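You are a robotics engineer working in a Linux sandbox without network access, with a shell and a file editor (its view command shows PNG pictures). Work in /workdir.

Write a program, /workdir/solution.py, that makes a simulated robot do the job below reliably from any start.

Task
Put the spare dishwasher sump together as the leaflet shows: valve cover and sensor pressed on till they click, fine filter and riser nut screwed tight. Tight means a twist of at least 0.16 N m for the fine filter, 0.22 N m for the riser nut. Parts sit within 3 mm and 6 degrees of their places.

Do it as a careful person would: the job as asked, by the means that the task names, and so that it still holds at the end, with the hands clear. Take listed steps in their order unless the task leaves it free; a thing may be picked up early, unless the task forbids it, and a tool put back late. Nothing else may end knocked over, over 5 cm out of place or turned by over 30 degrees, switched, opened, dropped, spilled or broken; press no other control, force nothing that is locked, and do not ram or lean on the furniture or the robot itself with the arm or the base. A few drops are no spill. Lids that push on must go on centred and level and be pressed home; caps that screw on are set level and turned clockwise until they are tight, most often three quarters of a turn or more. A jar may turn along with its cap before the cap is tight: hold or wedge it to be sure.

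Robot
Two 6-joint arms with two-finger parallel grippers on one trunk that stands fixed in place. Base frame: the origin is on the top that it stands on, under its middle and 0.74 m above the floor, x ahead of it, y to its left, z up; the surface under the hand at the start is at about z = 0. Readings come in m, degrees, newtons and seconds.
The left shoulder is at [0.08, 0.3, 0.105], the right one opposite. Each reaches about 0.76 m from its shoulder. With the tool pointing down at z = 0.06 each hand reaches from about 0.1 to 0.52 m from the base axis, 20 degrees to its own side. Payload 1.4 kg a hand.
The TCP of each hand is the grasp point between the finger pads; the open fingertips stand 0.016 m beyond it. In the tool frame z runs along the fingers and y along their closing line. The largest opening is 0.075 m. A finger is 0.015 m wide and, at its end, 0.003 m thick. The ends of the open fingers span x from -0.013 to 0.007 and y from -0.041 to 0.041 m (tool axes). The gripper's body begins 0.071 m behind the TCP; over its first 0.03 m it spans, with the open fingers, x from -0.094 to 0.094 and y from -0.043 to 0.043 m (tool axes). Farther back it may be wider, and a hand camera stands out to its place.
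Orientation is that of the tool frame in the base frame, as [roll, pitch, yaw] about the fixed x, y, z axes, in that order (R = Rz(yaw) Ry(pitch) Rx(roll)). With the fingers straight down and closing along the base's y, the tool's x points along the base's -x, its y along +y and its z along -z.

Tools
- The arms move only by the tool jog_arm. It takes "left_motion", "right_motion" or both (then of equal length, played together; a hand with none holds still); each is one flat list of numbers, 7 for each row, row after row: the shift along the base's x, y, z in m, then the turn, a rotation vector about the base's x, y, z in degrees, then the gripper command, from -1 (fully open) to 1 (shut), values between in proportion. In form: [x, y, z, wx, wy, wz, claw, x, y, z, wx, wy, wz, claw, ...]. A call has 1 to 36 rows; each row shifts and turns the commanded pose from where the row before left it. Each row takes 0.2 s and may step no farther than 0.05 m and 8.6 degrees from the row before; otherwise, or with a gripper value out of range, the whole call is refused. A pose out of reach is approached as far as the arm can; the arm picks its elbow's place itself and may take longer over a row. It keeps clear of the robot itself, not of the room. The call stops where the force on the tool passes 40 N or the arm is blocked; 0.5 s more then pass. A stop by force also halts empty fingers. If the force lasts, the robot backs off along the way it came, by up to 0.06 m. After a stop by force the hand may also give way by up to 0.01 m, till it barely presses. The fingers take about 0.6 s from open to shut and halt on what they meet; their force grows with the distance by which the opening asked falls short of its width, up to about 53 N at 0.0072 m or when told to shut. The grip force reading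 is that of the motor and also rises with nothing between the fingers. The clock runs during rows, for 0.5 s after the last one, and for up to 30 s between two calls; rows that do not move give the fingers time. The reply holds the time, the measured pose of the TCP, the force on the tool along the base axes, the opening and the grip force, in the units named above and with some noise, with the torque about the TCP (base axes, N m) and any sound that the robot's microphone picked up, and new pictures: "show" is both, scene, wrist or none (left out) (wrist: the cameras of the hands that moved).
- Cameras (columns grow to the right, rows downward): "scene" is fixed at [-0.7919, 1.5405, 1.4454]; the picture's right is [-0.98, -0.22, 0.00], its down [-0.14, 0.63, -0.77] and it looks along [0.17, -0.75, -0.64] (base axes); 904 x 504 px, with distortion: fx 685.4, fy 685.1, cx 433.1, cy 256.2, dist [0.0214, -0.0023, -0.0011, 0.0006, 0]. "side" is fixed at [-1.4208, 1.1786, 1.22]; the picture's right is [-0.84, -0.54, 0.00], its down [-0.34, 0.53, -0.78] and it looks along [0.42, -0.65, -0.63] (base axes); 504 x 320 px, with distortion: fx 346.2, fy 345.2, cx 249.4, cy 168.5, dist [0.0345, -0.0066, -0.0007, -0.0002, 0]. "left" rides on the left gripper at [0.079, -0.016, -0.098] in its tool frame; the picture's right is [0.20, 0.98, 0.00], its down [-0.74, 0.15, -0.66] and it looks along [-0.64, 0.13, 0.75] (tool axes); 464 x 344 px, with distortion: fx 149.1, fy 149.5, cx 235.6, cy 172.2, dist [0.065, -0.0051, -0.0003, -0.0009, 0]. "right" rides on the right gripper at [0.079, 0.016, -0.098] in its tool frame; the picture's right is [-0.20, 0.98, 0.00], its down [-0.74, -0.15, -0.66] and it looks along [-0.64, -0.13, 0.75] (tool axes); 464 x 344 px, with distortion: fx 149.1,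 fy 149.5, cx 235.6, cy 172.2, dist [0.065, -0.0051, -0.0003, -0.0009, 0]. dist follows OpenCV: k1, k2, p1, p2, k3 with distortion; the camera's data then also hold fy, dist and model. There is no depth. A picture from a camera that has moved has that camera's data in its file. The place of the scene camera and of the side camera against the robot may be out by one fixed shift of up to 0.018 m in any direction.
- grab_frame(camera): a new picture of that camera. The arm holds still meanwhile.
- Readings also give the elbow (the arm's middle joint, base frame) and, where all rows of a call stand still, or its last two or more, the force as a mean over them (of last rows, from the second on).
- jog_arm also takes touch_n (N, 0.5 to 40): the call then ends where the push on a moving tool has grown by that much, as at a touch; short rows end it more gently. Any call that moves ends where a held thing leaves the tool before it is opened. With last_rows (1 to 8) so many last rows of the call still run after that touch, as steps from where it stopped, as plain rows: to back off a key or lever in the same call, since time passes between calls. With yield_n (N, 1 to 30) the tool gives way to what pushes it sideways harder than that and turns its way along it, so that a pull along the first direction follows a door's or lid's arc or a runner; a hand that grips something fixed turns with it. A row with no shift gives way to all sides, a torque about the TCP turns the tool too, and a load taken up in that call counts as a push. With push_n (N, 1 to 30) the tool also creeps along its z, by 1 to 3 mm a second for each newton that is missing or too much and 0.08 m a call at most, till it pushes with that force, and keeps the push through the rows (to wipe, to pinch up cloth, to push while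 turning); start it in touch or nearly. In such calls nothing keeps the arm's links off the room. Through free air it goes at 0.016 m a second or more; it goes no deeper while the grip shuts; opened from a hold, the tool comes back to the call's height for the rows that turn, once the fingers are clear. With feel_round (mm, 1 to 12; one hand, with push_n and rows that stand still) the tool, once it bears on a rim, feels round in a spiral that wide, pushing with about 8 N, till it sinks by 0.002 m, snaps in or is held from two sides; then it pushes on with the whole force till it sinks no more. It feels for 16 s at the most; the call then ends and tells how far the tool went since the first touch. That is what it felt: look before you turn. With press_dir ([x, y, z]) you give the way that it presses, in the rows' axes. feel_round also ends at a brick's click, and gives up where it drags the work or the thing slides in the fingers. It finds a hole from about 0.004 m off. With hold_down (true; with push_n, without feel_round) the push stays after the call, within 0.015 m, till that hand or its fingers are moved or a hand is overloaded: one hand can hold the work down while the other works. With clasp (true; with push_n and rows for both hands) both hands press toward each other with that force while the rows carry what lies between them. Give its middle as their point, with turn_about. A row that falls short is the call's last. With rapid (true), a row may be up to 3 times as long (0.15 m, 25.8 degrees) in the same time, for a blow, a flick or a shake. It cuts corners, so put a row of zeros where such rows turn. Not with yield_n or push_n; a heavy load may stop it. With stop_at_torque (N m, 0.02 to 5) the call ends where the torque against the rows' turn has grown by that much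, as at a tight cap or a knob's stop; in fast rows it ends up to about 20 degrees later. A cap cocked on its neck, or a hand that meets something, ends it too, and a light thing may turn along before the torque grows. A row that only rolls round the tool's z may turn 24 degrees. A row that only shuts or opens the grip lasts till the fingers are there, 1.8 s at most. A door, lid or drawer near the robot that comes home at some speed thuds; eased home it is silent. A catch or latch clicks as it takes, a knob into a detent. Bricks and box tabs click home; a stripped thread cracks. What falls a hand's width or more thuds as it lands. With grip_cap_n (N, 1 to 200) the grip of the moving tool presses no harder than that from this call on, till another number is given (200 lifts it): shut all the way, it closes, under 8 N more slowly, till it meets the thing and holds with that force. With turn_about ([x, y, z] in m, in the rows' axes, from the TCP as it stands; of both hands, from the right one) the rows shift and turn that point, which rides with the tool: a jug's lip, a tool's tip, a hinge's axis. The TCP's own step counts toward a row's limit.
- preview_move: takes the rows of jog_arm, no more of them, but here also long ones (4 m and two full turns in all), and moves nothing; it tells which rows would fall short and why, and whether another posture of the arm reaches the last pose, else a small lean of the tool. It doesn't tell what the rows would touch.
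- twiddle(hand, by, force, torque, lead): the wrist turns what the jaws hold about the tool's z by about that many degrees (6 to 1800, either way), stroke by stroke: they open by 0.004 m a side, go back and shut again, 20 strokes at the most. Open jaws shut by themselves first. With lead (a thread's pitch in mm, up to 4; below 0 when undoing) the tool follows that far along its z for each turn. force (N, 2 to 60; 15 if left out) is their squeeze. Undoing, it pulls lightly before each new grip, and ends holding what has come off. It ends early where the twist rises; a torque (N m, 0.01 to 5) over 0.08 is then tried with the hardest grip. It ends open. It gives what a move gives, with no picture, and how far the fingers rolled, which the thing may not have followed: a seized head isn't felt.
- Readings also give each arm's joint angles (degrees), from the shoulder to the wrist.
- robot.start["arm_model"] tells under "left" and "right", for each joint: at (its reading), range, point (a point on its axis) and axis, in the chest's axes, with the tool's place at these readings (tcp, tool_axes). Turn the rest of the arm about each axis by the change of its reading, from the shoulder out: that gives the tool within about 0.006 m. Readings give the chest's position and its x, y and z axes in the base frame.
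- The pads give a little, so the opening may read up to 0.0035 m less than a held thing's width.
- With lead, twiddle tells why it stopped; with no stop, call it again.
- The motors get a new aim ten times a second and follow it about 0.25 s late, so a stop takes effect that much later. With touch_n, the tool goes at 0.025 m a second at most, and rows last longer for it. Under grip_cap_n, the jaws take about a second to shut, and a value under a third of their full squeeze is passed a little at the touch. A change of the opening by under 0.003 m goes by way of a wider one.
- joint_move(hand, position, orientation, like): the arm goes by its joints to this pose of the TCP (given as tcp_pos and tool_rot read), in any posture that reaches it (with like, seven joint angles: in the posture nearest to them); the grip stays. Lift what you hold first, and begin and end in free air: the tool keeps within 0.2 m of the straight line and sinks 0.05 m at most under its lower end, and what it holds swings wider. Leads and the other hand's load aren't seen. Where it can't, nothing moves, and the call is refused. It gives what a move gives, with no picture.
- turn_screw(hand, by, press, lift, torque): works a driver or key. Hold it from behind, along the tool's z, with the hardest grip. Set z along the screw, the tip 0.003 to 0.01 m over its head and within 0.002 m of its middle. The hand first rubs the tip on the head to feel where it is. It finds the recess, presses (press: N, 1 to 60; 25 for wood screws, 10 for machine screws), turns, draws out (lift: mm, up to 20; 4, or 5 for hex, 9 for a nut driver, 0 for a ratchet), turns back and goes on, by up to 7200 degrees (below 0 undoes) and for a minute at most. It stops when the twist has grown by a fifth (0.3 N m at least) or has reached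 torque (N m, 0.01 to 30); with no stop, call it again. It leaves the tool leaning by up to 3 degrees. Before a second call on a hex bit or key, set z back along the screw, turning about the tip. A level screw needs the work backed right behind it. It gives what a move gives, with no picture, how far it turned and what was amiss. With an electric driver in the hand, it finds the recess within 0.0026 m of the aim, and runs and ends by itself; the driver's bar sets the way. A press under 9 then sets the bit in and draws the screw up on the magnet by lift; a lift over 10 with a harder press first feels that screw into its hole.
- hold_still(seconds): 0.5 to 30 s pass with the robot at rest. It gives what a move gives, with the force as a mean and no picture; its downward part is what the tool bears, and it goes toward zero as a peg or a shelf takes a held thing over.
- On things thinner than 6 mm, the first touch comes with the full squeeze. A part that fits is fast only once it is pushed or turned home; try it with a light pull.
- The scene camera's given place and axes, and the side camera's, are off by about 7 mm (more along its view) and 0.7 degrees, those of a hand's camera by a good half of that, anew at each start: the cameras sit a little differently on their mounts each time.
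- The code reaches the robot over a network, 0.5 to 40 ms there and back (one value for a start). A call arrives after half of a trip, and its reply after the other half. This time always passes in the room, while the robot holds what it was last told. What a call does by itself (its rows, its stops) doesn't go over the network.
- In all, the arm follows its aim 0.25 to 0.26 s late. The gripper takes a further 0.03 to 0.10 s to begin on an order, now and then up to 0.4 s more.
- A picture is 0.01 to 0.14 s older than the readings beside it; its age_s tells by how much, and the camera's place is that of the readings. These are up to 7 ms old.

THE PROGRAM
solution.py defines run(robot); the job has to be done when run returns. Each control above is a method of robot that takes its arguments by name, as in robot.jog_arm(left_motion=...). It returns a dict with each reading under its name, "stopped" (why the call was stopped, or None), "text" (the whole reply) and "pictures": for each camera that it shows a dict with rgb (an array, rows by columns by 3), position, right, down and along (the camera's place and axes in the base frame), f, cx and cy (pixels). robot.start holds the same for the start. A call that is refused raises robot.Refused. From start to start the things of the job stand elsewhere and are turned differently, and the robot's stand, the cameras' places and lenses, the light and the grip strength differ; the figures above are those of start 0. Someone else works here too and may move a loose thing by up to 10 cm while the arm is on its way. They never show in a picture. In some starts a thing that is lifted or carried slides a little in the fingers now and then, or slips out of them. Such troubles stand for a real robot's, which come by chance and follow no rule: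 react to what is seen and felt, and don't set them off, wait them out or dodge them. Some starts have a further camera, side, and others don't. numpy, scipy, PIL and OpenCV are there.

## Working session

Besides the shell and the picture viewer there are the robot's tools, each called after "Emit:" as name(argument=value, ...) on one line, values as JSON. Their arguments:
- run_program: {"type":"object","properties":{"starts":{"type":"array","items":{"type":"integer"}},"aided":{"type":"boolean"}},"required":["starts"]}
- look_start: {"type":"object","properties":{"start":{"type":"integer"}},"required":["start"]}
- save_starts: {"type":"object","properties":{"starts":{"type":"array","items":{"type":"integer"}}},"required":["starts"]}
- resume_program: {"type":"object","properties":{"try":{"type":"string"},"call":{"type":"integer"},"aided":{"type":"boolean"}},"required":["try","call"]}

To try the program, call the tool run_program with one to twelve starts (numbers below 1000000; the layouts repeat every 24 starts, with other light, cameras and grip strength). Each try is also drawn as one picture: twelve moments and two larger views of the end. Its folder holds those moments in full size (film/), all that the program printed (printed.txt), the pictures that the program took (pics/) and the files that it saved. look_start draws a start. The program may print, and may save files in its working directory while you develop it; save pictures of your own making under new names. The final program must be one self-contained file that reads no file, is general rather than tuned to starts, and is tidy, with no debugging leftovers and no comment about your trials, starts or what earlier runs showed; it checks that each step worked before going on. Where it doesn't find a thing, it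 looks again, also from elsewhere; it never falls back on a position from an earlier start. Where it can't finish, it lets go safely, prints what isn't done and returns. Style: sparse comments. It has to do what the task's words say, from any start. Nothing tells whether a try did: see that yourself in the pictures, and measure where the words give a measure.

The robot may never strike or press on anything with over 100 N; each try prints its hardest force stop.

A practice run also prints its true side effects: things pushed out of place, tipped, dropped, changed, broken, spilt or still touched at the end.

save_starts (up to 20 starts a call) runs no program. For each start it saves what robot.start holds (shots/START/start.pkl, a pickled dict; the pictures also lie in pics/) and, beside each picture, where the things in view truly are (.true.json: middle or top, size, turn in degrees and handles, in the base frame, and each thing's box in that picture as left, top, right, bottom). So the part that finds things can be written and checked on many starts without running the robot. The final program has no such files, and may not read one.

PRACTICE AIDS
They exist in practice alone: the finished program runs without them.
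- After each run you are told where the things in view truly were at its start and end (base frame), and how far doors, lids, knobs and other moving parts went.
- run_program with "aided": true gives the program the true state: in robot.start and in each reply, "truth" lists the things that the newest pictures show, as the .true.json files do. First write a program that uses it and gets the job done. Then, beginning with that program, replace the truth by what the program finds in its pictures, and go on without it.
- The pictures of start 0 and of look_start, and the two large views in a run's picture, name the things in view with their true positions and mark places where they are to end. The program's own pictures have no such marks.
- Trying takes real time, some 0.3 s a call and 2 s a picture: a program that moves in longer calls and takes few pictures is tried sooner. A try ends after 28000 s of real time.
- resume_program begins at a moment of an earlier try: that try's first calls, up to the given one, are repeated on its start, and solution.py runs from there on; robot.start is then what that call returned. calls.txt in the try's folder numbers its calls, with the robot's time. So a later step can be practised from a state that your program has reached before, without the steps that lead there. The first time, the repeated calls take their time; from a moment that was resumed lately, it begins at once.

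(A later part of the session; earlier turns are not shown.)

```bash
cd /workdir; cat src/50_scene.py src/36_find.py src/35_fit.py
```

```text
# Poses of the left hand (place, yaw, pitch, roll) that show the bench and bend every joint; the right one mirrors them.
SURVEY = [((0.3, 0.21, 0.135), -20, 0, 0), ((0.31, 0.2, 0.135), 70, 0, 0), ((0.22, 0.19, 0.15), 55, 0, 0),
          ((0.2, 0.3, 0.13), 0, 0, -28), ((0.25, 0.17, 0.17), -35, 28, 0), ((0.2, 0.2, 0.125), -35, 0, 28),
          ((0.18, 0.15, 0.105), -55, 0, 0), ((0.22, 0.19, 0.15), -135, 0, 0), ((0.3, 0.2, 0.135), -110, -25, 0)]
TABLE = Solid((-2000, 2000), (-2000, 2000), (-100, 0))
ON_TABLE = [0.004, 0.004, 0.0007, 0.003, 0.003, 0.03]


class Scene(Rig):
    """What stands where on the bench, as the hand cameras have seen it."""

    def __init__(self, robot):
        super().__init__(robot)
        self.parts = parts()
        self.plate = self.parts[4]
        self.sump, self.walls, self.cloths, self.trays = None, [], [], {}
        self.views = [View(arm, self.arms, robot.start) for arm in self.arms]

    def things(self, *but):
        solids = [] if self.sump is None else SUMP.at(self.sump)
        for shape, pose in [*self.trays.items()] + [(p.shape, p.pose) for p in self.parts if p not in but]:
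            solids += [] if pose is None else shape.at(pose)
        return solids

    def obstacles(self, *but):
        return self.furniture + self.walls + self.cloths + self.things(*but) + [TABLE]

    def screens(self, point, *but):
        return nearby(self.things(*but), point, 0.15)

    def tour(self, stops):
        """Takes a picture from each of these postures that can be reached."""
        views = []
        for arm in self.arms[::-1]:
            postures = [q for owner, q in stops if owner is arm]
            while postures:
                q = postures.pop(int(np.argmin([np.abs(q - arm.q).max() for q in postures])))
                with suppress(NoWay):
                    self.claim(arm, q)
                    views += self.snap(arm)
        return views

    def sweep(self):
        x, y = self.sump[:2, 3]
        places = (-0.16, -0.36), (0.06, -0.33), (-0.15, -0.15), (0.08, -0.15), (0, 0), (-0.1, 0.25), (0.06, 0.25)
        return self.tour([stop for dx, dy in places for stop in self.viewpoints(np.array([x + dx, y + dy, 0.01]))])

    def survey(self):
        for (x, y, z), yaw, pitch, roll in SURVEY:
            goals = {a: hand_pose((x, a.sign * y, z), *rad([a.sign * yaw, pitch, a.sign * roll])) for a in self.arms}
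            paths = {arm: np.linspace(arm.q, arm.reach(goal)[0], 20) for arm, goal in goals.items()}
            count = max(int(arm.pace(path, 0.2)[-1]) + 1 for arm, path in paths.items())
            if self.jog({arm: arm.rows(path, 0.2, count) for arm, path in paths.items()}):
                raise Trouble("an arm met something while looking round")
            self.views += self.snap(*self.arms)
        calibrate(self.arms, self.views, True)
        self.sump = fit(SUMP, search(SUMP, self.views), self.views[4:], ON_TABLE).pose
        self.walls = [walls(self.views, self.things())]
        self.views += self.sweep()
        calibrate(self.arms, self.views, False)
        self.chart(self.views)

    def chart(self, views):
        """Places everything that these views show."""
        self.sump = fit(SUMP, self.sump, closest(views, self.sump[:3, 3] + 0.05 * UP, count=10), ON_TABLE).pose
        self.trays = {shape: tray(views, paint) for paint, shape in TRAYS}
        self.walls = [walls(views, self.things())]
        for part in sorted(self.parts, key=lambda part: -part.shape.radius):
            self.spot(part, views)
        self.cloths = [cloths(views, self.things())]

    def find_sump(self):
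        """Looks where the sump is now; what is fitted goes with it."""
        fitted = [part for part in self.parts if part.done]
        screens = [solid for part in fitted for solid in part.shape.at(part.pose)]
        views = self.tour(self.viewpoints(self.sump[:3, 3] + 0.05 * UP, height=0.14))
        seen = fit(SUMP, self.sump, views, ON_TABLE, screens=screens)
        if seen.share < 0.5:
            views += self.sweep()
            pose = search(SUMP, views)
            pose = flat(pose[:3, 3], heading(self.sump) + wrap(heading(pose) - heading(self.sump), np.pi))
            seen = fit(SUMP, pose, closest(views, pose[:3, 3] + 0.05 * UP, count=10), ON_TABLE)
        note('find_sump', round(seen.share, 2), 1000 * offset(self.sump, seen.pose))
        for part in fitted:
            part.pose = seen.pose @ inv(self.sump) @ part.pose
        self.sump = seen.pose

    def find(self, part, point):
        """Looks for the part round this point, then all over the bench."""
        part.pose, place = None, carry(self.sump @ part.home, UP * part.shape.height / 2)
        views = self.tour(self.viewpoints(point, count=3))
        self.spot(part, views)
        if part.pose is None and part is not self.plate and norm((point - place)[:2]) < 0.05:
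            with suppress(Trouble):
                self.perch(part, closest(views, place, count=1), 0.72)
        if part.pose is None:
            self.spot(part, views + self.sweep())
        note('find', part.name, None if part.pose is None else (1000 * part.middle, part.tilt))
        if part.pose is None:
            raise Trouble(f"the {part.name} is nowhere to be seen")

    def sump_in(self, views, screens=()):
        """Where the sump is as the hand that took these views sees it."""
        screens = [*screens] + [solid for part in self.parts if part.pose is not None for solid in part.shape.at(part.pose)]
        seen = fit(SUMP, self.sump, views, ON_TABLE, (4, 2, 1.5), screens)
        note('sump', round(seen.share, 2), 1000 * offset(self.sump, seen.pose))
        if seen.share < 0.4:
            raise Trouble("the sump is not where it was")
        return seen.pose

    def perch(self, part, views, least=0.45):
        """Sets how high and how level the part sits at its place."""
        sump = self.sump_in(views)
        home, screens = sump @ part.home, self.screens(sump[:3, 3], part)
        fits = [fit(part.shape, frame(UP * z) @ home, views, [0.0007, 0.0007, 0.002] + [0.015 + 4 * z] * 3, (4, 2, 1.5), screens)
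                for z in np.arange(0, part.entry - part.home[2, 3], 0.003)[:11]]
        seen = max(fits, key=lambda seen: seen.share - 10 * seen.pose[2, 3])
        note('place', part.name, round(seen.share, 2), 1000 * offset(home, seen.pose), tru(self, part.name),
             part is self.plate or round(painted(part, seen.pose, views, screens), 2))
        if seen.share < least or part is not self.plate and painted(part, seen.pose, views, screens) < 0.45:
            raise Trouble("it is not at its place")
        part.pose = self.sump @ inv(sump) @ seen.pose

    def floor(self, point):
        inside = any(pose is not None and shape.solids[0].at(pose).gap(point * [1, 1, 0]) < 0.0005
                     for shape, pose in self.trays.items())
        return 0.004 if inside else 0.0

    def rested(self, part, pose):
        """The pose put flat on the table or tray, if it is nearly so."""
        lowest = carry(pose, part.shape.skin)[:, 2].min()
        floor, tilt = self.floor(pose[:3, 3]), np.arccos(np.clip(pose[2, 2], -1, 1))
        if abs(wrap(tilt, np.pi)) < 0.15 and part is not self.plate:
            pose = nudged(pose, np.r_[0, 0, 0, cross(pose[:3, 2], UP) * np.sign(pose[2, 2])])
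            lowest = carry(pose, part.shape.skin)[:, 2].min()
        return frame(UP * (floor - lowest)) @ pose if lowest < floor + 0.0035 and part is not self.plate else pose

    def spot(self, part, views):
        """Sets the part's pose from these views, or to None."""
        part.pose, best = None, 0.45
        if part is self.plate:
            for pose in (search(part.shape, views, height) for height in (0.016, 0.072)):
                screens = self.screens(pose[:3, 3])
                found = fit(part.shape, pose, closest(views, pose[:3, 3] + 0.02 * UP, screens, 8),
                            [0.005, 0.005, 0.006, 0.06, 0.06, 0.04], (6, 4, 2, 1.5), screens)
                if found.share > 0.55:
                    part.pose = found.pose
                    break
            return
        tub = Solid((-62, 62), (-92, 92), (0, 110)).at(self.sump)
        grid = lattice(*BENCH, 0.003, 0.002 + part.shape.height / 2)
        grid[tub.gap(grid) < 0, 2] += 0.04
        known = self.walls + [drum(60, (0, 900))]
        if part.paint[0] == PLAIN[0]:
            known += self.things() + [tub] + [Solid((-200, 60), (-60, 60), (0, 200)).at(frame(a.foot)) for a in self.arms]
            known += [] if self.plate.pose is None else [Solid((-57, 57), (-87, 87), (-30, 60)).at(self.plate.pose)]
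        for point in (point for level in (0, 0.012, 0.025) for point in blobs(part, views, grid + UP * level, known)):
            screens = self.screens(point, part)
            near = closest(views, point + UP * part.shape.height / 2, screens)
            found = stance(part, point, near, screens)
            if found.share > best and painted(part, found.pose, near, screens) > 0.35:
                part.pose, best = self.rested(part, found.pose), found.share
            if best > 0.6:
                break
def closest(views, point, screens=(), count=6):
    showing = [view for view in views if view.shows(point[None], screens)[0]]
    return sorted(showing, key=lambda view: norm(view.eye - point))[:count]


def coverage(views, grid, paint):
    """How much of what the views show at these points has this paint."""
    painted = total = 0
    for view in views:
        uv = view.project(grid)
        weight = sample(view.open, uv, cv2.INTER_NEAREST, cv2.BORDER_CONSTANT) / np.maximum(view.pixel_size(grid), 0.002) ** 2
        painted, total = painted + weight * sample(view.paint(*paint), uv), total + weight
    return (painted / (total + 2e4)).astype(np.float32)


def morphed(marked, *steps):
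    """The mask after growing (above 0) or shrinking by each of these numbers of cells."""
    marked = marked.astype(np.uint8)
    for cells in steps:
        disc = cv2.getStructuringElement(cv2.MORPH_ELLIPSE, (2 * abs(cells) + 1,) * 2)
        marked = (cv2.dilate if cells > 0 else cv2.erode)(marked, disc)
    return marked > 0


def outlines(marked):
    return cv2.findContours(marked.T.astype(np.uint8), cv2.RETR_EXTERNAL, cv2.CHAIN_APPROX_NONE)[0]


def walls(views, known):
    """The walls and the leaflet: the broad colourless things behind the work."""
    grid = lattice(*BENCH, 0.004)
    plain = (coverage(views, grid, ((0, 360), (0.2, 9))) < 0.5) & (gap(known, grid + 0.02 * UP) > 0.03)
    behind = np.cumprod(morphed(plain, 2, -14, 12)[::-1], 0)[::-1] * (grid[..., 0] > 0.12)
    return Heap(morphed(morphed(behind, 5) & plain, 2), 0.004, 1.0)


def cloths(views, known):
    grid = lattice(*BENCH, 0.003, 0.012)
    dyed = morphed(coverage(views, grid, RED) + coverage(views, grid, GREEN) > 0.15, -2, 2)
    broad = [line[..., ::-1].copy() for line in outlines(dyed) if cv2.contourArea(line) > 300]
    marked = cv2.drawContours(np.zeros(dyed.shape, np.uint8), broad, -1, 1, cv2.FILLED)
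    return Heap(morphed(marked, 8, -7) & (gap(known, grid) > 0.004), 0.003, 0.06, 0.3)


def tray(views, paint):
    """The pose of the tray that has this paint, if it shows."""
    grid = lattice(*BENCH, 0.002, 0.012)
    for line in outlines(morphed(coverage(views, grid, paint) > 0.45, -1, 3, -2)):
        middle, size, turn = cv2.minAreaRect(line)
        if 85 < min(size) and max(size) < 130:
            return flat((*0.002 * np.array(middle) + BENCH[0], 0), wrap(rad(turn), np.pi / 2))


def blobs(part, views, grid, known):
    """The points of the grid, clear of the known things, where the part's paint makes the best spots of its size."""
    radius = part.shape.radius
    apart = norm(lattice((-20, -20), (21, 21), 1), axis=-1) * (grid[1, 0, 0] - grid[0, 0, 0])
    inside, around = apart < 0.9 * radius, (apart > radius + 0.004) & (apart < radius + 0.014)
    if part.shape.height < 0.6 * radius:
        inside, around = inside & (apart > 0.65 * radius), around | (apart < 0.45 * radius)
    score = cv2.filter2D(coverage(views, grid, part.paint), -1, inside / inside.sum() - around / around.sum())
    peaks = (score == cv2.dilate(score, np.ones((11, 11), np.uint8))) & (score > 0.15)
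    points = grid[peaks][np.argsort(-score[peaks])]
    return points[gap(known, points) > 0][:3]


def painted(part, pose, views, screens):
    """The share of the part's side that shows its paint."""
    turn = np.linspace(0, 2 * np.pi, 12, endpoint=False)
    P = np.vstack([np.c_[0.8 * r * np.cos(turn), 0.8 * r * np.sin(turn), 0 * turn + (low + high) / 2]
                   for r, low, high in part.shape.steps / 1000])
    P = carry(pose, P)
    shares = [sample(view.paint(*part.paint), view.project(P)[None])[0, view.shows(P, screens)] for view in views]
    return np.concatenate(shares + [[0]]).mean()


def best_fit(shape, poses, *details):
    return max((fit(shape, pose, *details) for pose in poses), key=lambda found: found.merit)


def stance(part, point, views, screens):
    """How the part stands or lies at about this point."""
    shape = part.shape
    poses = [frame(point, rot(UP * yaw) @ tipped(tilt)) @ frame(-UP * shape.height / 2)
             for tilt in part.rests for yaw in rad(range(0, 360 if tilt == LYING else 1, 40))]
    pose = best_fit(shape, poses, views, [0.006] * 3 + [0.03, 0.03, 0.3], (6, 3, 2), screens).pose
    if part.folds == 2:
        poses = [pose @ flat((0, 0, 0), spin) for spin in rad(range(0, 180, 6))]
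        pose = best_fit(shape, poses, views, [0.0005] * 3 + [0.01] * 3, (1.5,), screens).pose
    return fit(shape, pose, views, [0.003] * 3 + [0.05] * 3, (2, 1.5), screens)
def trace(view, rows, reach):
    """Where these edges really lie in the picture, their normals there, and how clear they are."""
    uv = view.project(rows[:, :3])
    along = unit(view.project(rows[:, :3] + 1e-4 * rows[:, 3:6]) - uv)
    normal = along[:, ::-1] * [1, -1]
    steps = np.arange(-reach - 0.5, reach + 0.51, 0.5)
    profile = np.mean([sample(view.colours, (uv + a * along)[:, None] + steps[:, None] * normal[:, None],
                              cv2.INTER_CUBIC) for a in (-0.8, 0, 0.8)], 0)
    change = profile[:, 2:] - profile[:, :-2]
    slope = np.where(rows[:, 6:].any(1)[:, None], np.einsum("nsc,nc->ns", change, rows[:, 6:]),
                     norm(change, axis=-1) / 1.7)
    peak = np.clip((slope * np.exp(-0.5 * (steps[1:-1] / reach) ** 2)).argmax(1), 1, len(steps) - 4)
    a, b, c = (slope[np.arange(len(rows)), peak + k] for k in (-1, 0, 1))
    shift = 0.25 * (a - c) / np.minimum(a - 2 * b + c, -1e-6)
    clear = np.clip(b / (profile.mean((1, 2)) + 20) / 0.1, 0, 1) ** 2 * (np.abs(shift) < 0.6)
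    return uv + (steps[peak + 1] + np.clip(shift, -0.6, 0.6))[:, None] * normal, normal, clear


def visible_edges(shape, pose, view, screens):
    rows = shape.edges(carry(inv(pose), view.eye))
    seen = np.c_[carry(pose, rows[:, :3]), rows[:, 3:6] @ pose[:3, :3].T, rows[:, 6:]]
    keep = view.shows(seen[:, :3], screens)
    return rows[keep, :3], seen[keep]


Fit = namedtuple("Fit", "pose share merit")


def fit(shape, pose, views, spread, reaches=(4, 2.5, 1.5), screens=(), about=None):
    """The pose near this one at which the shape's edges meet the pictures'."""
    about = frame(pose[:3, 3]) if about is None else about
    basis, x, start = np.kron(np.eye(2), about[:3, :3]) * spread, np.zeros(6), pose
    basis[:3] += skew(about[:3, 3] - pose[:3, 3]) @ basis[3:]
    for reach in reaches:
        marks = [(view, P, *trace(view, rows, reach)) for view in views
                 for P, rows in [visible_edges(shape, pose, view, screens)] if len(P)]
        if sum(len(mark[1]) for mark in marks) < 8:
            return Fit(pose, 0.0, -np.inf)
        clear = np.concatenate([mark[-1] for mark in marks])
        for softness in (reach / 2, reach / 4, reach / 4):
            miss, J = [], []
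            for view, P, target, normal, _ in marks:
                P = carry(pose, P)
                uv = view.project(P)
                slope = ((view.project(P + 1e-5 * np.eye(3)[:, None]) - uv) * normal).sum(-1).T / 1e-5
                miss.append(((uv - target) * normal).sum(1))
                J.append(np.c_[slope, cross(P - pose[:3, 3], slope)] @ basis)
            miss, J = np.concatenate(miss), np.vstack(J)
            weighted = J.T * clear / (softness ** 2 + miss ** 2) / 2
            x -= np.linalg.solve(weighted @ J + np.eye(6), weighted @ miss + x)
            pose = nudged(start, basis @ x)
    met = (clear > 0.3) & (np.abs(miss) < 0.8)
    return Fit(pose, met.mean(), met.sum() - 0.4 * len(met))


def top_view(views, grid, image=lambda view: view.colours):
    """The median of what the views show at these points, and how many show each."""
    layers = []
    for view in views:
        uv = view.project(grid)
        seen = sample(view.open, uv, cv2.INTER_NEAREST, cv2.BORDER_CONSTANT) & (view.pixel_size(grid) < 0.004)
        if seen.any():
            layer = sample(image(view), uv).reshape(grid.shape[:2] + (-1,))
            layers.append(np.where(seen[..., None], layer, np.float32(np.inf)))
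    layers = np.sort(layers, axis=0)
    count = np.isfinite(layers[..., :1]).sum(0)
    middle = np.take_along_axis(layers, np.stack([np.maximum(count - 1, 0) // 2, count // 2]), 0).mean(0)
    return np.where(count > 0, middle, 0), count[..., 0]


def search(shape, views, height=0.0, step=0.003):
    """The level pose at which the shape's edges stand out most in the top views."""
    levels, scores = np.round(shape.lines[:, 2] / 0.008), 0
    r = int(norm(shape.lines[:, :2], axis=1).max() / step) + 3
    yaws = rad(np.arange(0, 360, 3))
    for level in np.unique(levels):
        rows = shape.lines[levels == level]
        grid = lattice(*BENCH, step, height + rows[:, 2].mean())
        layer = np.log(top_view(views, grid)[0] @ BRIGHT + 20).astype(np.float32)
        slopes = np.dstack([np.tanh(g / 0.1) for g in np.gradient(blur(layer, 0.8))])
        slopes, found = np.pad(slopes, ((r, r), (r, r), (0, 0))), np.zeros((len(yaws),) + layer.shape, np.float32)
        for total, yaw in zip(found, yaws):
            R = rot(UP * yaw)
            places = np.round(rows[:, :3] @ R.T / step).astype(int) + r
            lefts = cross(UP, rows[:, 3:6] @ R.T) * rows[:, 6:].sum(1, keepdims=True)
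            kernel = np.zeros((2 * r + 1, 2 * r + 1, 2), np.float32)
            np.add.at(kernel, (places[:, 0], places[:, 1]), lefts[:, :2])
            total += cv2.matchTemplate(slopes, kernel, cv2.TM_CCORR)
        scores = scores + found
    k, i, j = np.unravel_index(scores.argmax(), scores.shape)
    return flat((*grid[i, j, :2], height), yaws[k])
```

```bash
cd /workdir; cat src/60_handling.py src/70_job.py
```

```text
Way = namedtuple("Way", "cost arm hold hand q opening")
HOVER, PLAY = 0.032, 0.012
RIGHTING = np.array([-57, -54, -51, 51, 54, 57])


class Handler(Scene):
    """Plans grasps and moves parts about."""

    def ways(self, part, poses, holds, lift=HOVER, extra=0.0, opening=None):
        """For each arm and hold, the easiest way to have the part in one of these poses."""
        hands = poses[:, None] @ holds
        solids = nearby([s for s in self.obstacles(part) if s not in self.cloths], poses[0, :3, 3], 0.3)
        ways, opening = [], min(OPEN, opening or part.width + PLAY)
        for arm in self.arms:
            q, found = arm.solve(hands)
            found &= arm.slack(q) > rad(3)
            cost = np.full(found.shape, np.inf)
            if found.any():
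                above, reached = arm.reach(frame(UP * lift) @ hands[found], q[found])
                gaps = self.gaps(arm, np.array([q[found], above]), solids, opening).min(0)
                soft = self.gaps(arm, q[found], self.cloths, opening)
                lean = norm(offset(arm.true(above), hands[found])[:, 3:], axis=1)
                strain = np.exp(-arm.slack(q[found]) / 0.1) + 8 * lean + 2 * (1 + hands[found][:, 2, 2])
                crowding = 0.05 * (np.exp(-gaps / 0.005) + np.exp(-np.maximum(soft, -0.012) / 0.008)).sum(1)
                cost[found] = np.where(reached & (gaps.min(1) > 0.0003) & (lean < 0.25), strain + crowding, np.inf)
            cost += np.reshape(extra, (-1, 1))
            ways += [Way(cost[i, j], arm, holds[j], hands[i, j], q[i, j], opening) for j, i in enumerate(cost.argmin(0))]
        return ways

    def homeward(self, part):
        """The holds with which the part can be put in its place, and the ways to do so."""
        holds = part.holds(range(-35, 36, 7) if isinstance(part.shape, Ball) else [0])
        homes = part.spins(self.sump @ part.home) @ part.drop
        return holds, self.ways(part, homes, holds, part.entry + 0.008 - homes[0, 2, 3])

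    def clearings(self, part, near):
        """Level spots with room for the part and a hand, the handiest for both arms first."""
        if part is self.plate:
            return [pose[:3, 3] + UP * 0.014 for pose in self.trays.values() if pose is not None][::-1]
        points = lattice((0.12, -0.5), (0.42, 0.5), 0.02, 0.007).reshape(-1, 3)
        standing = [solid for solid in self.obstacles(part) if isinstance(solid, Heap) or solid.top > 0.005]
        room = gap(standing, points) - part.shape.radius
        reach = np.max([norm(points - arm.foot, axis=1) for arm in self.arms], 0)
        merit = np.minimum(room, 0.04) - 0.5 * np.maximum(reach - 0.37, 0) - 0.02 * norm(points - near, axis=1)
        spots = []
        for i in np.argsort(-merit):
            if room[i] > 0.015 and len(spots) < 8 and all(norm(points[i] - spot) > 0.04 for spot in spots):
                spots.append(np.r_[points[i, :2], self.floor(points[i])])
        return spots

    def stopover(self, part, rest, tilts, onward):
        """Ways to pick the part and to set it down, resting thus, where the onward step is easy."""
        holds, options = part.holds(tilts), []
        picks = self.ways(part, part.spins(part.pose), holds)
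        leans = range(-18, 19, 3) if abs(part.tilt - rest) > 40 else [0]
        for spot in self.clearings(part, part.middle) if min(pick.cost for pick in picks) < np.inf else []:
            poses, extra = [], []
            for yaw, tilt in product(rad(range(0, 360, 15)), {rest, -rest}):
                if yaw == 0 or part.folds <= 2 or rest == LYING:
                    cost = onward(part.laid(spot, yaw, tipped(tilt)))
                poses += [part.laid(spot, yaw, tipped(tilt + lean)) for lean in leans]
                extra += [cost + 0.3 * abs(lean) for lean in leans]
            pair = cheapest(picks, self.ways(part, np.array(poses), holds, extra=extra))
            options += [pair] * bool(price(pair) < np.inf)
            if len(options) > 2:
                break
        return min(options, key=price, default=None)

    def plan(self, part):
        """Ways to pick the part and to put it down, and whether that is at its place or a stopover."""
        holds, homes = self.homeward(part)

        def direct(pose):
            return cheapest(self.ways(part, part.spins(pose), holds), homes)

        def righting(pose):
            return min(way.cost for way in self.ways(part, part.spins(pose), part.holds(RIGHTING)))

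        if part.tilt < 40:
            if price(direct(part.pose)) < np.inf:
                return *direct(part.pose), True
            pair = self.stopover(part, UPRIGHT, range(-35, 36, 7), lambda pose: price(direct(pose)))
        elif part.tilt < 140:
            pair = (self.stopover(part, UPRIGHT, RIGHTING, lambda pose: price(direct(pose)))
                    or self.stopover(part, LYING, np.r_[-126:-53:12, 54:127:12], righting))
        else:
            pair = self.stopover(part, LYING, RIGHTING + 90 * np.sign(RIGHTING), righting)
        return pair and (*pair, False)

    def pick(self, part, way):
        arm = way.arm
        part.pose = way.hand @ inv(way.hold)
        arm.opening = way.opening
        self.claim(arm, arm.reach(frame(UP * HOVER) @ way.hand, way.q)[0])
        seen = fit(part.shape, part.pose, self.snap(arm), [0.004, 0.004, 0.0003, 0.002, 0.002, 0.03],
                   (6, 3, 1.5), self.screens(part.middle, part))
        note('hover', part.name, round(seen.share, 2), 1000 * offset(part.pose, seen.pose))
        if seen.share < 0.35:
            self.find(part, part.middle)
            return False
        hand = seen.pose @ inv(part.pose) @ way.hand
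        part.pose = seen.pose
        self.glide(arm, frame(UP * 0.014) @ hand)
        self.settle(arm, frame(UP * 0.014) @ hand)
        self.lower(arm, hand)
        note('down', 1000 * offset(arm.pose, hand))
        self.settle(arm, hand)
        if offset(hand, arm.pose)[2] > 0.005:
            raise Trouble("the fingers came down on something")
        self.grasp(arm, part.squeeze)
        note('grip', arm.width, self.reply[arm.side + '_grip_force'], 1000 * offset(arm.pose, hand))
        held = inv(arm.pose) @ part.pose
        held[1, 3] -= (held @ way.hold)[1, 3]
        arm.stance = part.pose[:3, :3]
        self.take(arm, part, held)
        if self.rise(arm, HOVER):
            raise Trouble("it did not come along")
        return True

    def grasp(self, arm, force):
        opening = arm.opening
        self.squeeze(arm, force)
        if not max(0.003, opening - PLAY - 0.007) < arm.width < opening - 0.002:
            raise Trouble("the fingers missed it")

    def take(self, arm, part, held):
        part.pose, arm.held = None, held
        arm.load = np.c_[carry(held, part.shape.skin), 0 * part.shape.skin[:, 0]]

    def inspect(self, arm, part, views):
        seen = fit(part.shape, arm.pose @ arm.held, views, [0.0015, 0.001, 0.001, 0.04, 0.06, 0.03], (4, 2, 1.5),
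                   about=arm.pose @ frame(UP * (TIP - part.depth)))
        note('inhand', round(seen.share, 2), 1000 * offset(arm.held, inv(arm.pose) @ seen.pose), arm.width, slid(self, arm, part, seen.pose))
        if seen.share < 0.4 or arm.width < 0.4 * part.width:
            raise Trouble("it has slipped in the fingers")
        self.take(arm, part, inv(arm.pose) @ seen.pose)

    def release(self, arm, part):
        part.pose, arm.held, arm.load = arm.pose @ arm.held, None, None
        self.spread(arm, arm.width + 0.009)

    def set_down(self, part, way, check=True):
        arm, pose = way.arm, way.hand @ inv(way.hold)
        self.claim(arm, arm.reach(frame(UP * HOVER) @ way.hand, way.q)[0])
        if check:
            self.inspect(arm, part, self.snap(arm))
        hand = pose @ inv(arm.held)
        self.glide(arm, frame(UP * 0.012) @ hand)
        self.lower(arm, frame(-UP * 0.0015) @ hand)
        note('setdown', 1000 * offset(hand, arm.pose), part.name, tru(self, part.name))
        self.release(arm, part)
        self.rise(arm, HOVER)
        if check and part.tilt < 3:
            part.pose = self.rested(part, part.pose)
        else:
            self.find(part, part.middle)

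    def lay_aside(self, arm, part):
        """Sets the held part down as it lay before, wherever there is room for it."""
        for spot in self.clearings(part, arm.pose[:3, 3]):
            poses = np.array([part.laid(spot, yaw, arm.stance) for yaw in rad(range(0, 360, 15))])
            way = self.ways(part, poses, inv(arm.held)[None], opening=arm.width + PLAY)[self.arms.index(arm)]
            if way.cost < np.inf:
                return self.set_down(part, way, False)
        raise Trouble(f"there is no room to set the {part.name} down")

    def extract(self, part):
        """Takes the part out of a tight spot by any grip that fits, and lays it aside."""
        ways, floor = [], carry(part.pose, part.shape.skin)[:, 2].min()
        for yaw, play in product(rad(range(0, 360, 15)), (0.005, 0.011)):
            across = [carry(part.pose, part.shape.skin) @ rot(UP * (yaw + turn))[:, 1] for turn in (0, -0.1, 0.1)]
            width, before, after = np.ptp(across, axis=1)
            point = part.middle + (across[0].min() + width / 2 - part.middle @ rot(UP * yaw)[:, 1]) * rot(UP * yaw)[:, 1]
            depth = min(0.004, point[2] - floor - 0.0025)
            hands = np.array([hand_pose(point, yaw, pitch) @ frame(UP * (depth - TIP)) for pitch in rad([0, -20, 20])])
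            if width + play <= OPEN:
                extra = 0.003 / play + 4 * (abs(after - before) + 2 * width - before - after) / width
                ways += self.ways(part, part.pose[None], inv(part.pose) @ hands, extra=extra, opening=width + play)
        way = min(ways, key=lambda way: way.cost, default=None)
        if way is None or way.cost == np.inf:
            raise Trouble("no hand can take it from where it lies")
        note('extract', way.cost, way.opening, deg(hand_yaw(way.hand)))
        if self.pick(part, way):
            self.lay_aside(way.arm, part)


def price(pair):
    return pair[0].cost + pair[1].cost


def cheapest(picks, puts):
    return min(zip(picks, puts), key=price)
PITCH = 0.003
RAISED = np.eye(6)[2]


class Job(Handler):
    """Puts the parts in their places and makes them fast."""

    def peck(self, arm, rim):
        """Dips the held part at this pose on a rim, and round it, till it goes in."""
        hand = rim @ inv(arm.held)
        self.glide(arm, frame(UP * 0.004) @ hand)
        self.settle(arm, frame(UP * 0.004) @ hand)
        depth = offset(arm.pose, hand)[2] - 0.005
        moves = np.outer([0.4 * depth, 0.75 * depth, depth], RAISED)
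        spiral = [0.0003 * np.sqrt(k) * np.array([np.cos(2.4 * k), np.sin(2.4 * k), 0, 0, 0, 0]) for k in range(45)]
        for here, there in zip(spiral, spiral[1:]):
            self.wiggle(arm, moves)
            miss = offset(arm.pose @ arm.held, rim)
            note('peck', 1000 * miss, arm.force)
            deeper = 0.003 * (0.0008 < miss[2] < 0.0028)
            if deeper:
                self.wiggle(arm, [-deeper * RAISED])
                note('more', 1000 * offset(arm.pose @ arm.held, rim), arm.force)
            if offset(arm.pose @ arm.held, rim)[2] > 0.0028:
                return
            aside = 0.7 * (miss + here) * (1 - RAISED) + there - here
            moves = aside + np.outer(deeper + np.array([0.006, 0.01, 0.01, 0.006, 0.003, 0]), RAISED)
        raise Trouble("it does not go in")

    def put_in(self, part, way):
        arm, goal = way.arm, inv(self.sump) @ way.hand @ inv(way.hold)

        def at(height, sump):
            return sump @ frame(UP * (height - goal[2, 3])) @ goal

        self.claim(arm, arm.reach(at(part.entry + 0.008, self.sump) @ inv(arm.held), way.q)[0])
        views = self.snap(arm)
        self.inspect(arm, part, views)
        sump = self.sump_in(views, part.shape.at(arm.pose @ arm.held))
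        for rim in part.rims:
            self.peck(arm, at(rim, sump))
        hand = sump @ goal @ inv(arm.held)
        draw = (sump @ goal)[:3, :3] @ part.draw * [1, 1, 0]
        if not part.clicks:
            self.settle(arm, frame(UP * 0.007 - 0.4 * draw) @ hand)
            self.lower(arm, frame(-UP * 0.001 - 0.4 * draw) @ hand)
            note('in', 1000 * offset(hand, arm.pose), arm.force)
        if draw.any():
            self.glide(arm, frame(-UP * 0.0005 + draw) @ hand)
            note('draw', 1000 * offset(hand, arm.pose), arm.force)
        self.release(arm, part)
        self.rise(arm, 0.03)
        self.perch(part, self.snap(arm))

    def press(self, part, force):
        """Presses the part with the fingertips, and tells whether they got down to where its top belongs."""
        ring = part is self.parts[0]
        homes, width = part.spins(self.sump @ part.home), 0.024 if ring else part.width / 3
        tips, rise = hand_pose(UP * (part.shape.height + TIP)), part.pose[2, 3] - homes[0, 2, 3] + 0.008 + 0.005 * ring
        askew = 20 * ring * np.abs(homes[:, :3, 0] @ part.pose[:3, 2])
        way = min(self.ways(part, homes, tips[None], rise, askew, width), key=lambda way: way.cost)
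        arm, above = way.arm, frame(UP * rise) @ way.hand
        if way.cost == np.inf:
            raise Trouble(f"no hand can press the {part.name}")
        arm.opening = width
        self.claim(arm, arm.reach(above, way.q)[0])
        self.settle(arm, above)
        home = self.lower(arm, way.hand) < 0.003
        if force:
            self.jog({arm: arm.still(5)}, push_n=force)
        note('press', 1000 * offset(way.hand, arm.pose), arm.force, self.heard)
        self.glide(arm, frame(UP * 0.025) @ above)
        self.perch(part, self.snap(arm))
        return home

    def arc(self, part):
        """The arm, and the longest clockwise row of postures, that can turn the part in its place."""
        holds = np.array([flat((0, 0, 0), -yaw) for yaw in rad(np.arange(0, 360, 10))]) @ part.holds([0])[0]
        ways, runs = self.ways(part, (self.sump @ part.home)[None], holds), []
        for ring in (ways[:len(holds)], ways[len(holds):]):
            for first in range(len(ring)):
                run = []
                for way in (ring + ring)[first:first + 13]:
                    if way.cost > 3 or run and np.abs(way.q - run[-1].q).max() > 0.6:
                        break
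                    run.append(way)
                runs.append(run)
        return max(runs, key=lambda run: len(run) - sum(way.cost for way in run) / 4)

    def screw(self, part):
        """Turns the part clockwise, stroke by stroke, till a fresh grip meets the torque at once."""
        arc = self.arc(part)
        if len(arc) < 4:
            raise Trouble(f"no hand can turn the {part.name}")
        arm, hands, path = arc[0].arm, np.array([way.hand for way in arc]), np.array([way.q for way in arc])
        level, total, firm = self.lack(part)[2], 0.0, False
        arm.opening = part.width + PLAY
        self.claim(arm, arm.reach(frame(UP * (level + 0.022)) @ hands[0], path[0])[0])
        while total < 6:
            start = frame(UP * (max(level - 0.002, 0) + 0.002)) @ hands
            path = arm.solve(start, path)[0]
            if total == 0 and self.lower(arm, start[0]) > 0.005:
                raise Trouble("the fingers do not get round it")
            self.settle(arm, start[0])
            self.grasp(arm, 60)
            rows = arm.rows(path, 0.2, int(2.5 * len(path)) - 2)
            rows[:, 2] -= 0.002 / len(rows)
            w = arm.width
            stop = self.jog({arm: rows}, stop_at_torque=part.torque + 0.08) or ""
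            turned = wrap(hand_yaw(hands[0]) - hand_yaw(arm.pose)) / (2 * np.pi)
            note('stroke', w, round(360 * turned), 1000 * offset(start[0], arm.pose)[:3], arm.force, 100 * arm.torque, stop[:40], self.heard)
            self.spread(arm, part.width + PLAY)
            level, total = level - PITCH * turned, total + max(turned, 0.1)
            if "torque" in stop and firm and turned < 0.06:
                break
            firm = "torque" in stop
            self.follow(arm, path[int(np.argmin(np.abs(path - arm.q).max(1)))::-1])
        self.rise(arm, 0.03)
        self.perch(part, self.snap(arm))
        return total < 6

    def lack(self, part):
        """How far the part is shifted, raised and tilted from its place."""
        place = inv(self.sump @ part.home) @ part.pose
        return np.r_[place[:3, 3], np.arccos(np.clip(place[2, 2], -1, 1))]

    def seated(self, part):
        x, y, rise, tilt = self.lack(part)
        level = tilt < 33 * part.leeway or isinstance(part.shape, Ball)
        return np.hypot(x, y) < 0.0028 and -0.003 < rise < part.leeway and level

    def engaged(self, part):
        x, y, rise, tilt = self.lack(part)
        highest = part.entry - part.home[2, 3] - 0.002
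        return np.hypot(x, y) < 0.008 and -0.004 < rise < highest and tilt < (0.13 if part.torque else 0.6)

    def fasten(self, part):
        """Makes the part fast in its place, and tells whether it now sits as it should."""
        if part.torque:
            return self.screw(part) and self.seated(part)
        if part.clicks:
            for force in (12, 17, 24):
                self.press(part, force)
                if "snap" in self.heard or not self.engaged(part):
                    break
        elif part is self.parts[0]:
            return any(self.engaged(part) and self.press(part, 0) and self.seated(part) for _ in range(3))
        return self.seated(part)

    def advance(self, part):
        """Takes the next step with the part, and tells whether it is fitted."""
        if self.seated(part) or self.engaged(part):
            if self.fasten(part):
                return True
            if part.torque:
                raise Trouble("it does not screw home")
        plan, self.heard = self.plan(part), ""
        if plan is None:
            self.extract(part)
        elif self.pick(part, plan[0]):
            _, put, final = plan
            self.inspect(put.arm, part, self.snap(put.arm))
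            (self.put_in if final else self.set_down)(part, put)
        return False

    def let_go(self, part):
        """Empties both hands and lifts them; tells where the part was last."""
        point = self.sump[:3, 3] if part.pose is None else part.middle
        for arm in self.arms:
            if arm.held is not None:
                self.jog({arm: arm.still(4)})
                point = arm.pose[:3, 3]
                if arm.width > 0.002:
                    self.lay_aside(arm, part)
                    return None
                arm.held = arm.load = None
            if arm.opening == 0:
                self.spread(arm, arm.width + 0.009)
        return point

    def recover(self, part):
        point = self.let_go(part)
        self.find_sump()
        if point is not None:
            self.find(part, point)

    def install(self, part):
        troubles, astray = 0, part.pose is None
        for _ in range(20):
            try:
                if astray:
                    self.recover(part)
                astray, part.done = False, self.advance(part)
            except Trouble as trouble:
                print(f"{part.name}: {trouble}")
                note('TROUBLE', part.name, trouble)
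                troubles, astray = troubles + 1, True
            if part.done:
                return
            if troubles > 5:
                break
        self.let_go(part)
        raise Trouble(f"the {part.name} could not be fitted")


def run(robot):
    job = Job(robot)
    try:
        job.survey()
        for part in job.parts:
            job.install(part)
    except (Trouble, robot.Refused) as trouble:
        print(f"Stopped: {trouble}")
    for arm in job.arms:
        try:
            job.park(arm)
        except (Trouble, robot.Refused) as trouble:
            print(f"The {arm.side} arm is not parked: {trouble}")
    left = [part.name for part in job.parts if not part.done]
    print("Not done: " + ", ".join(left) if left else "The sump is assembled.")
```

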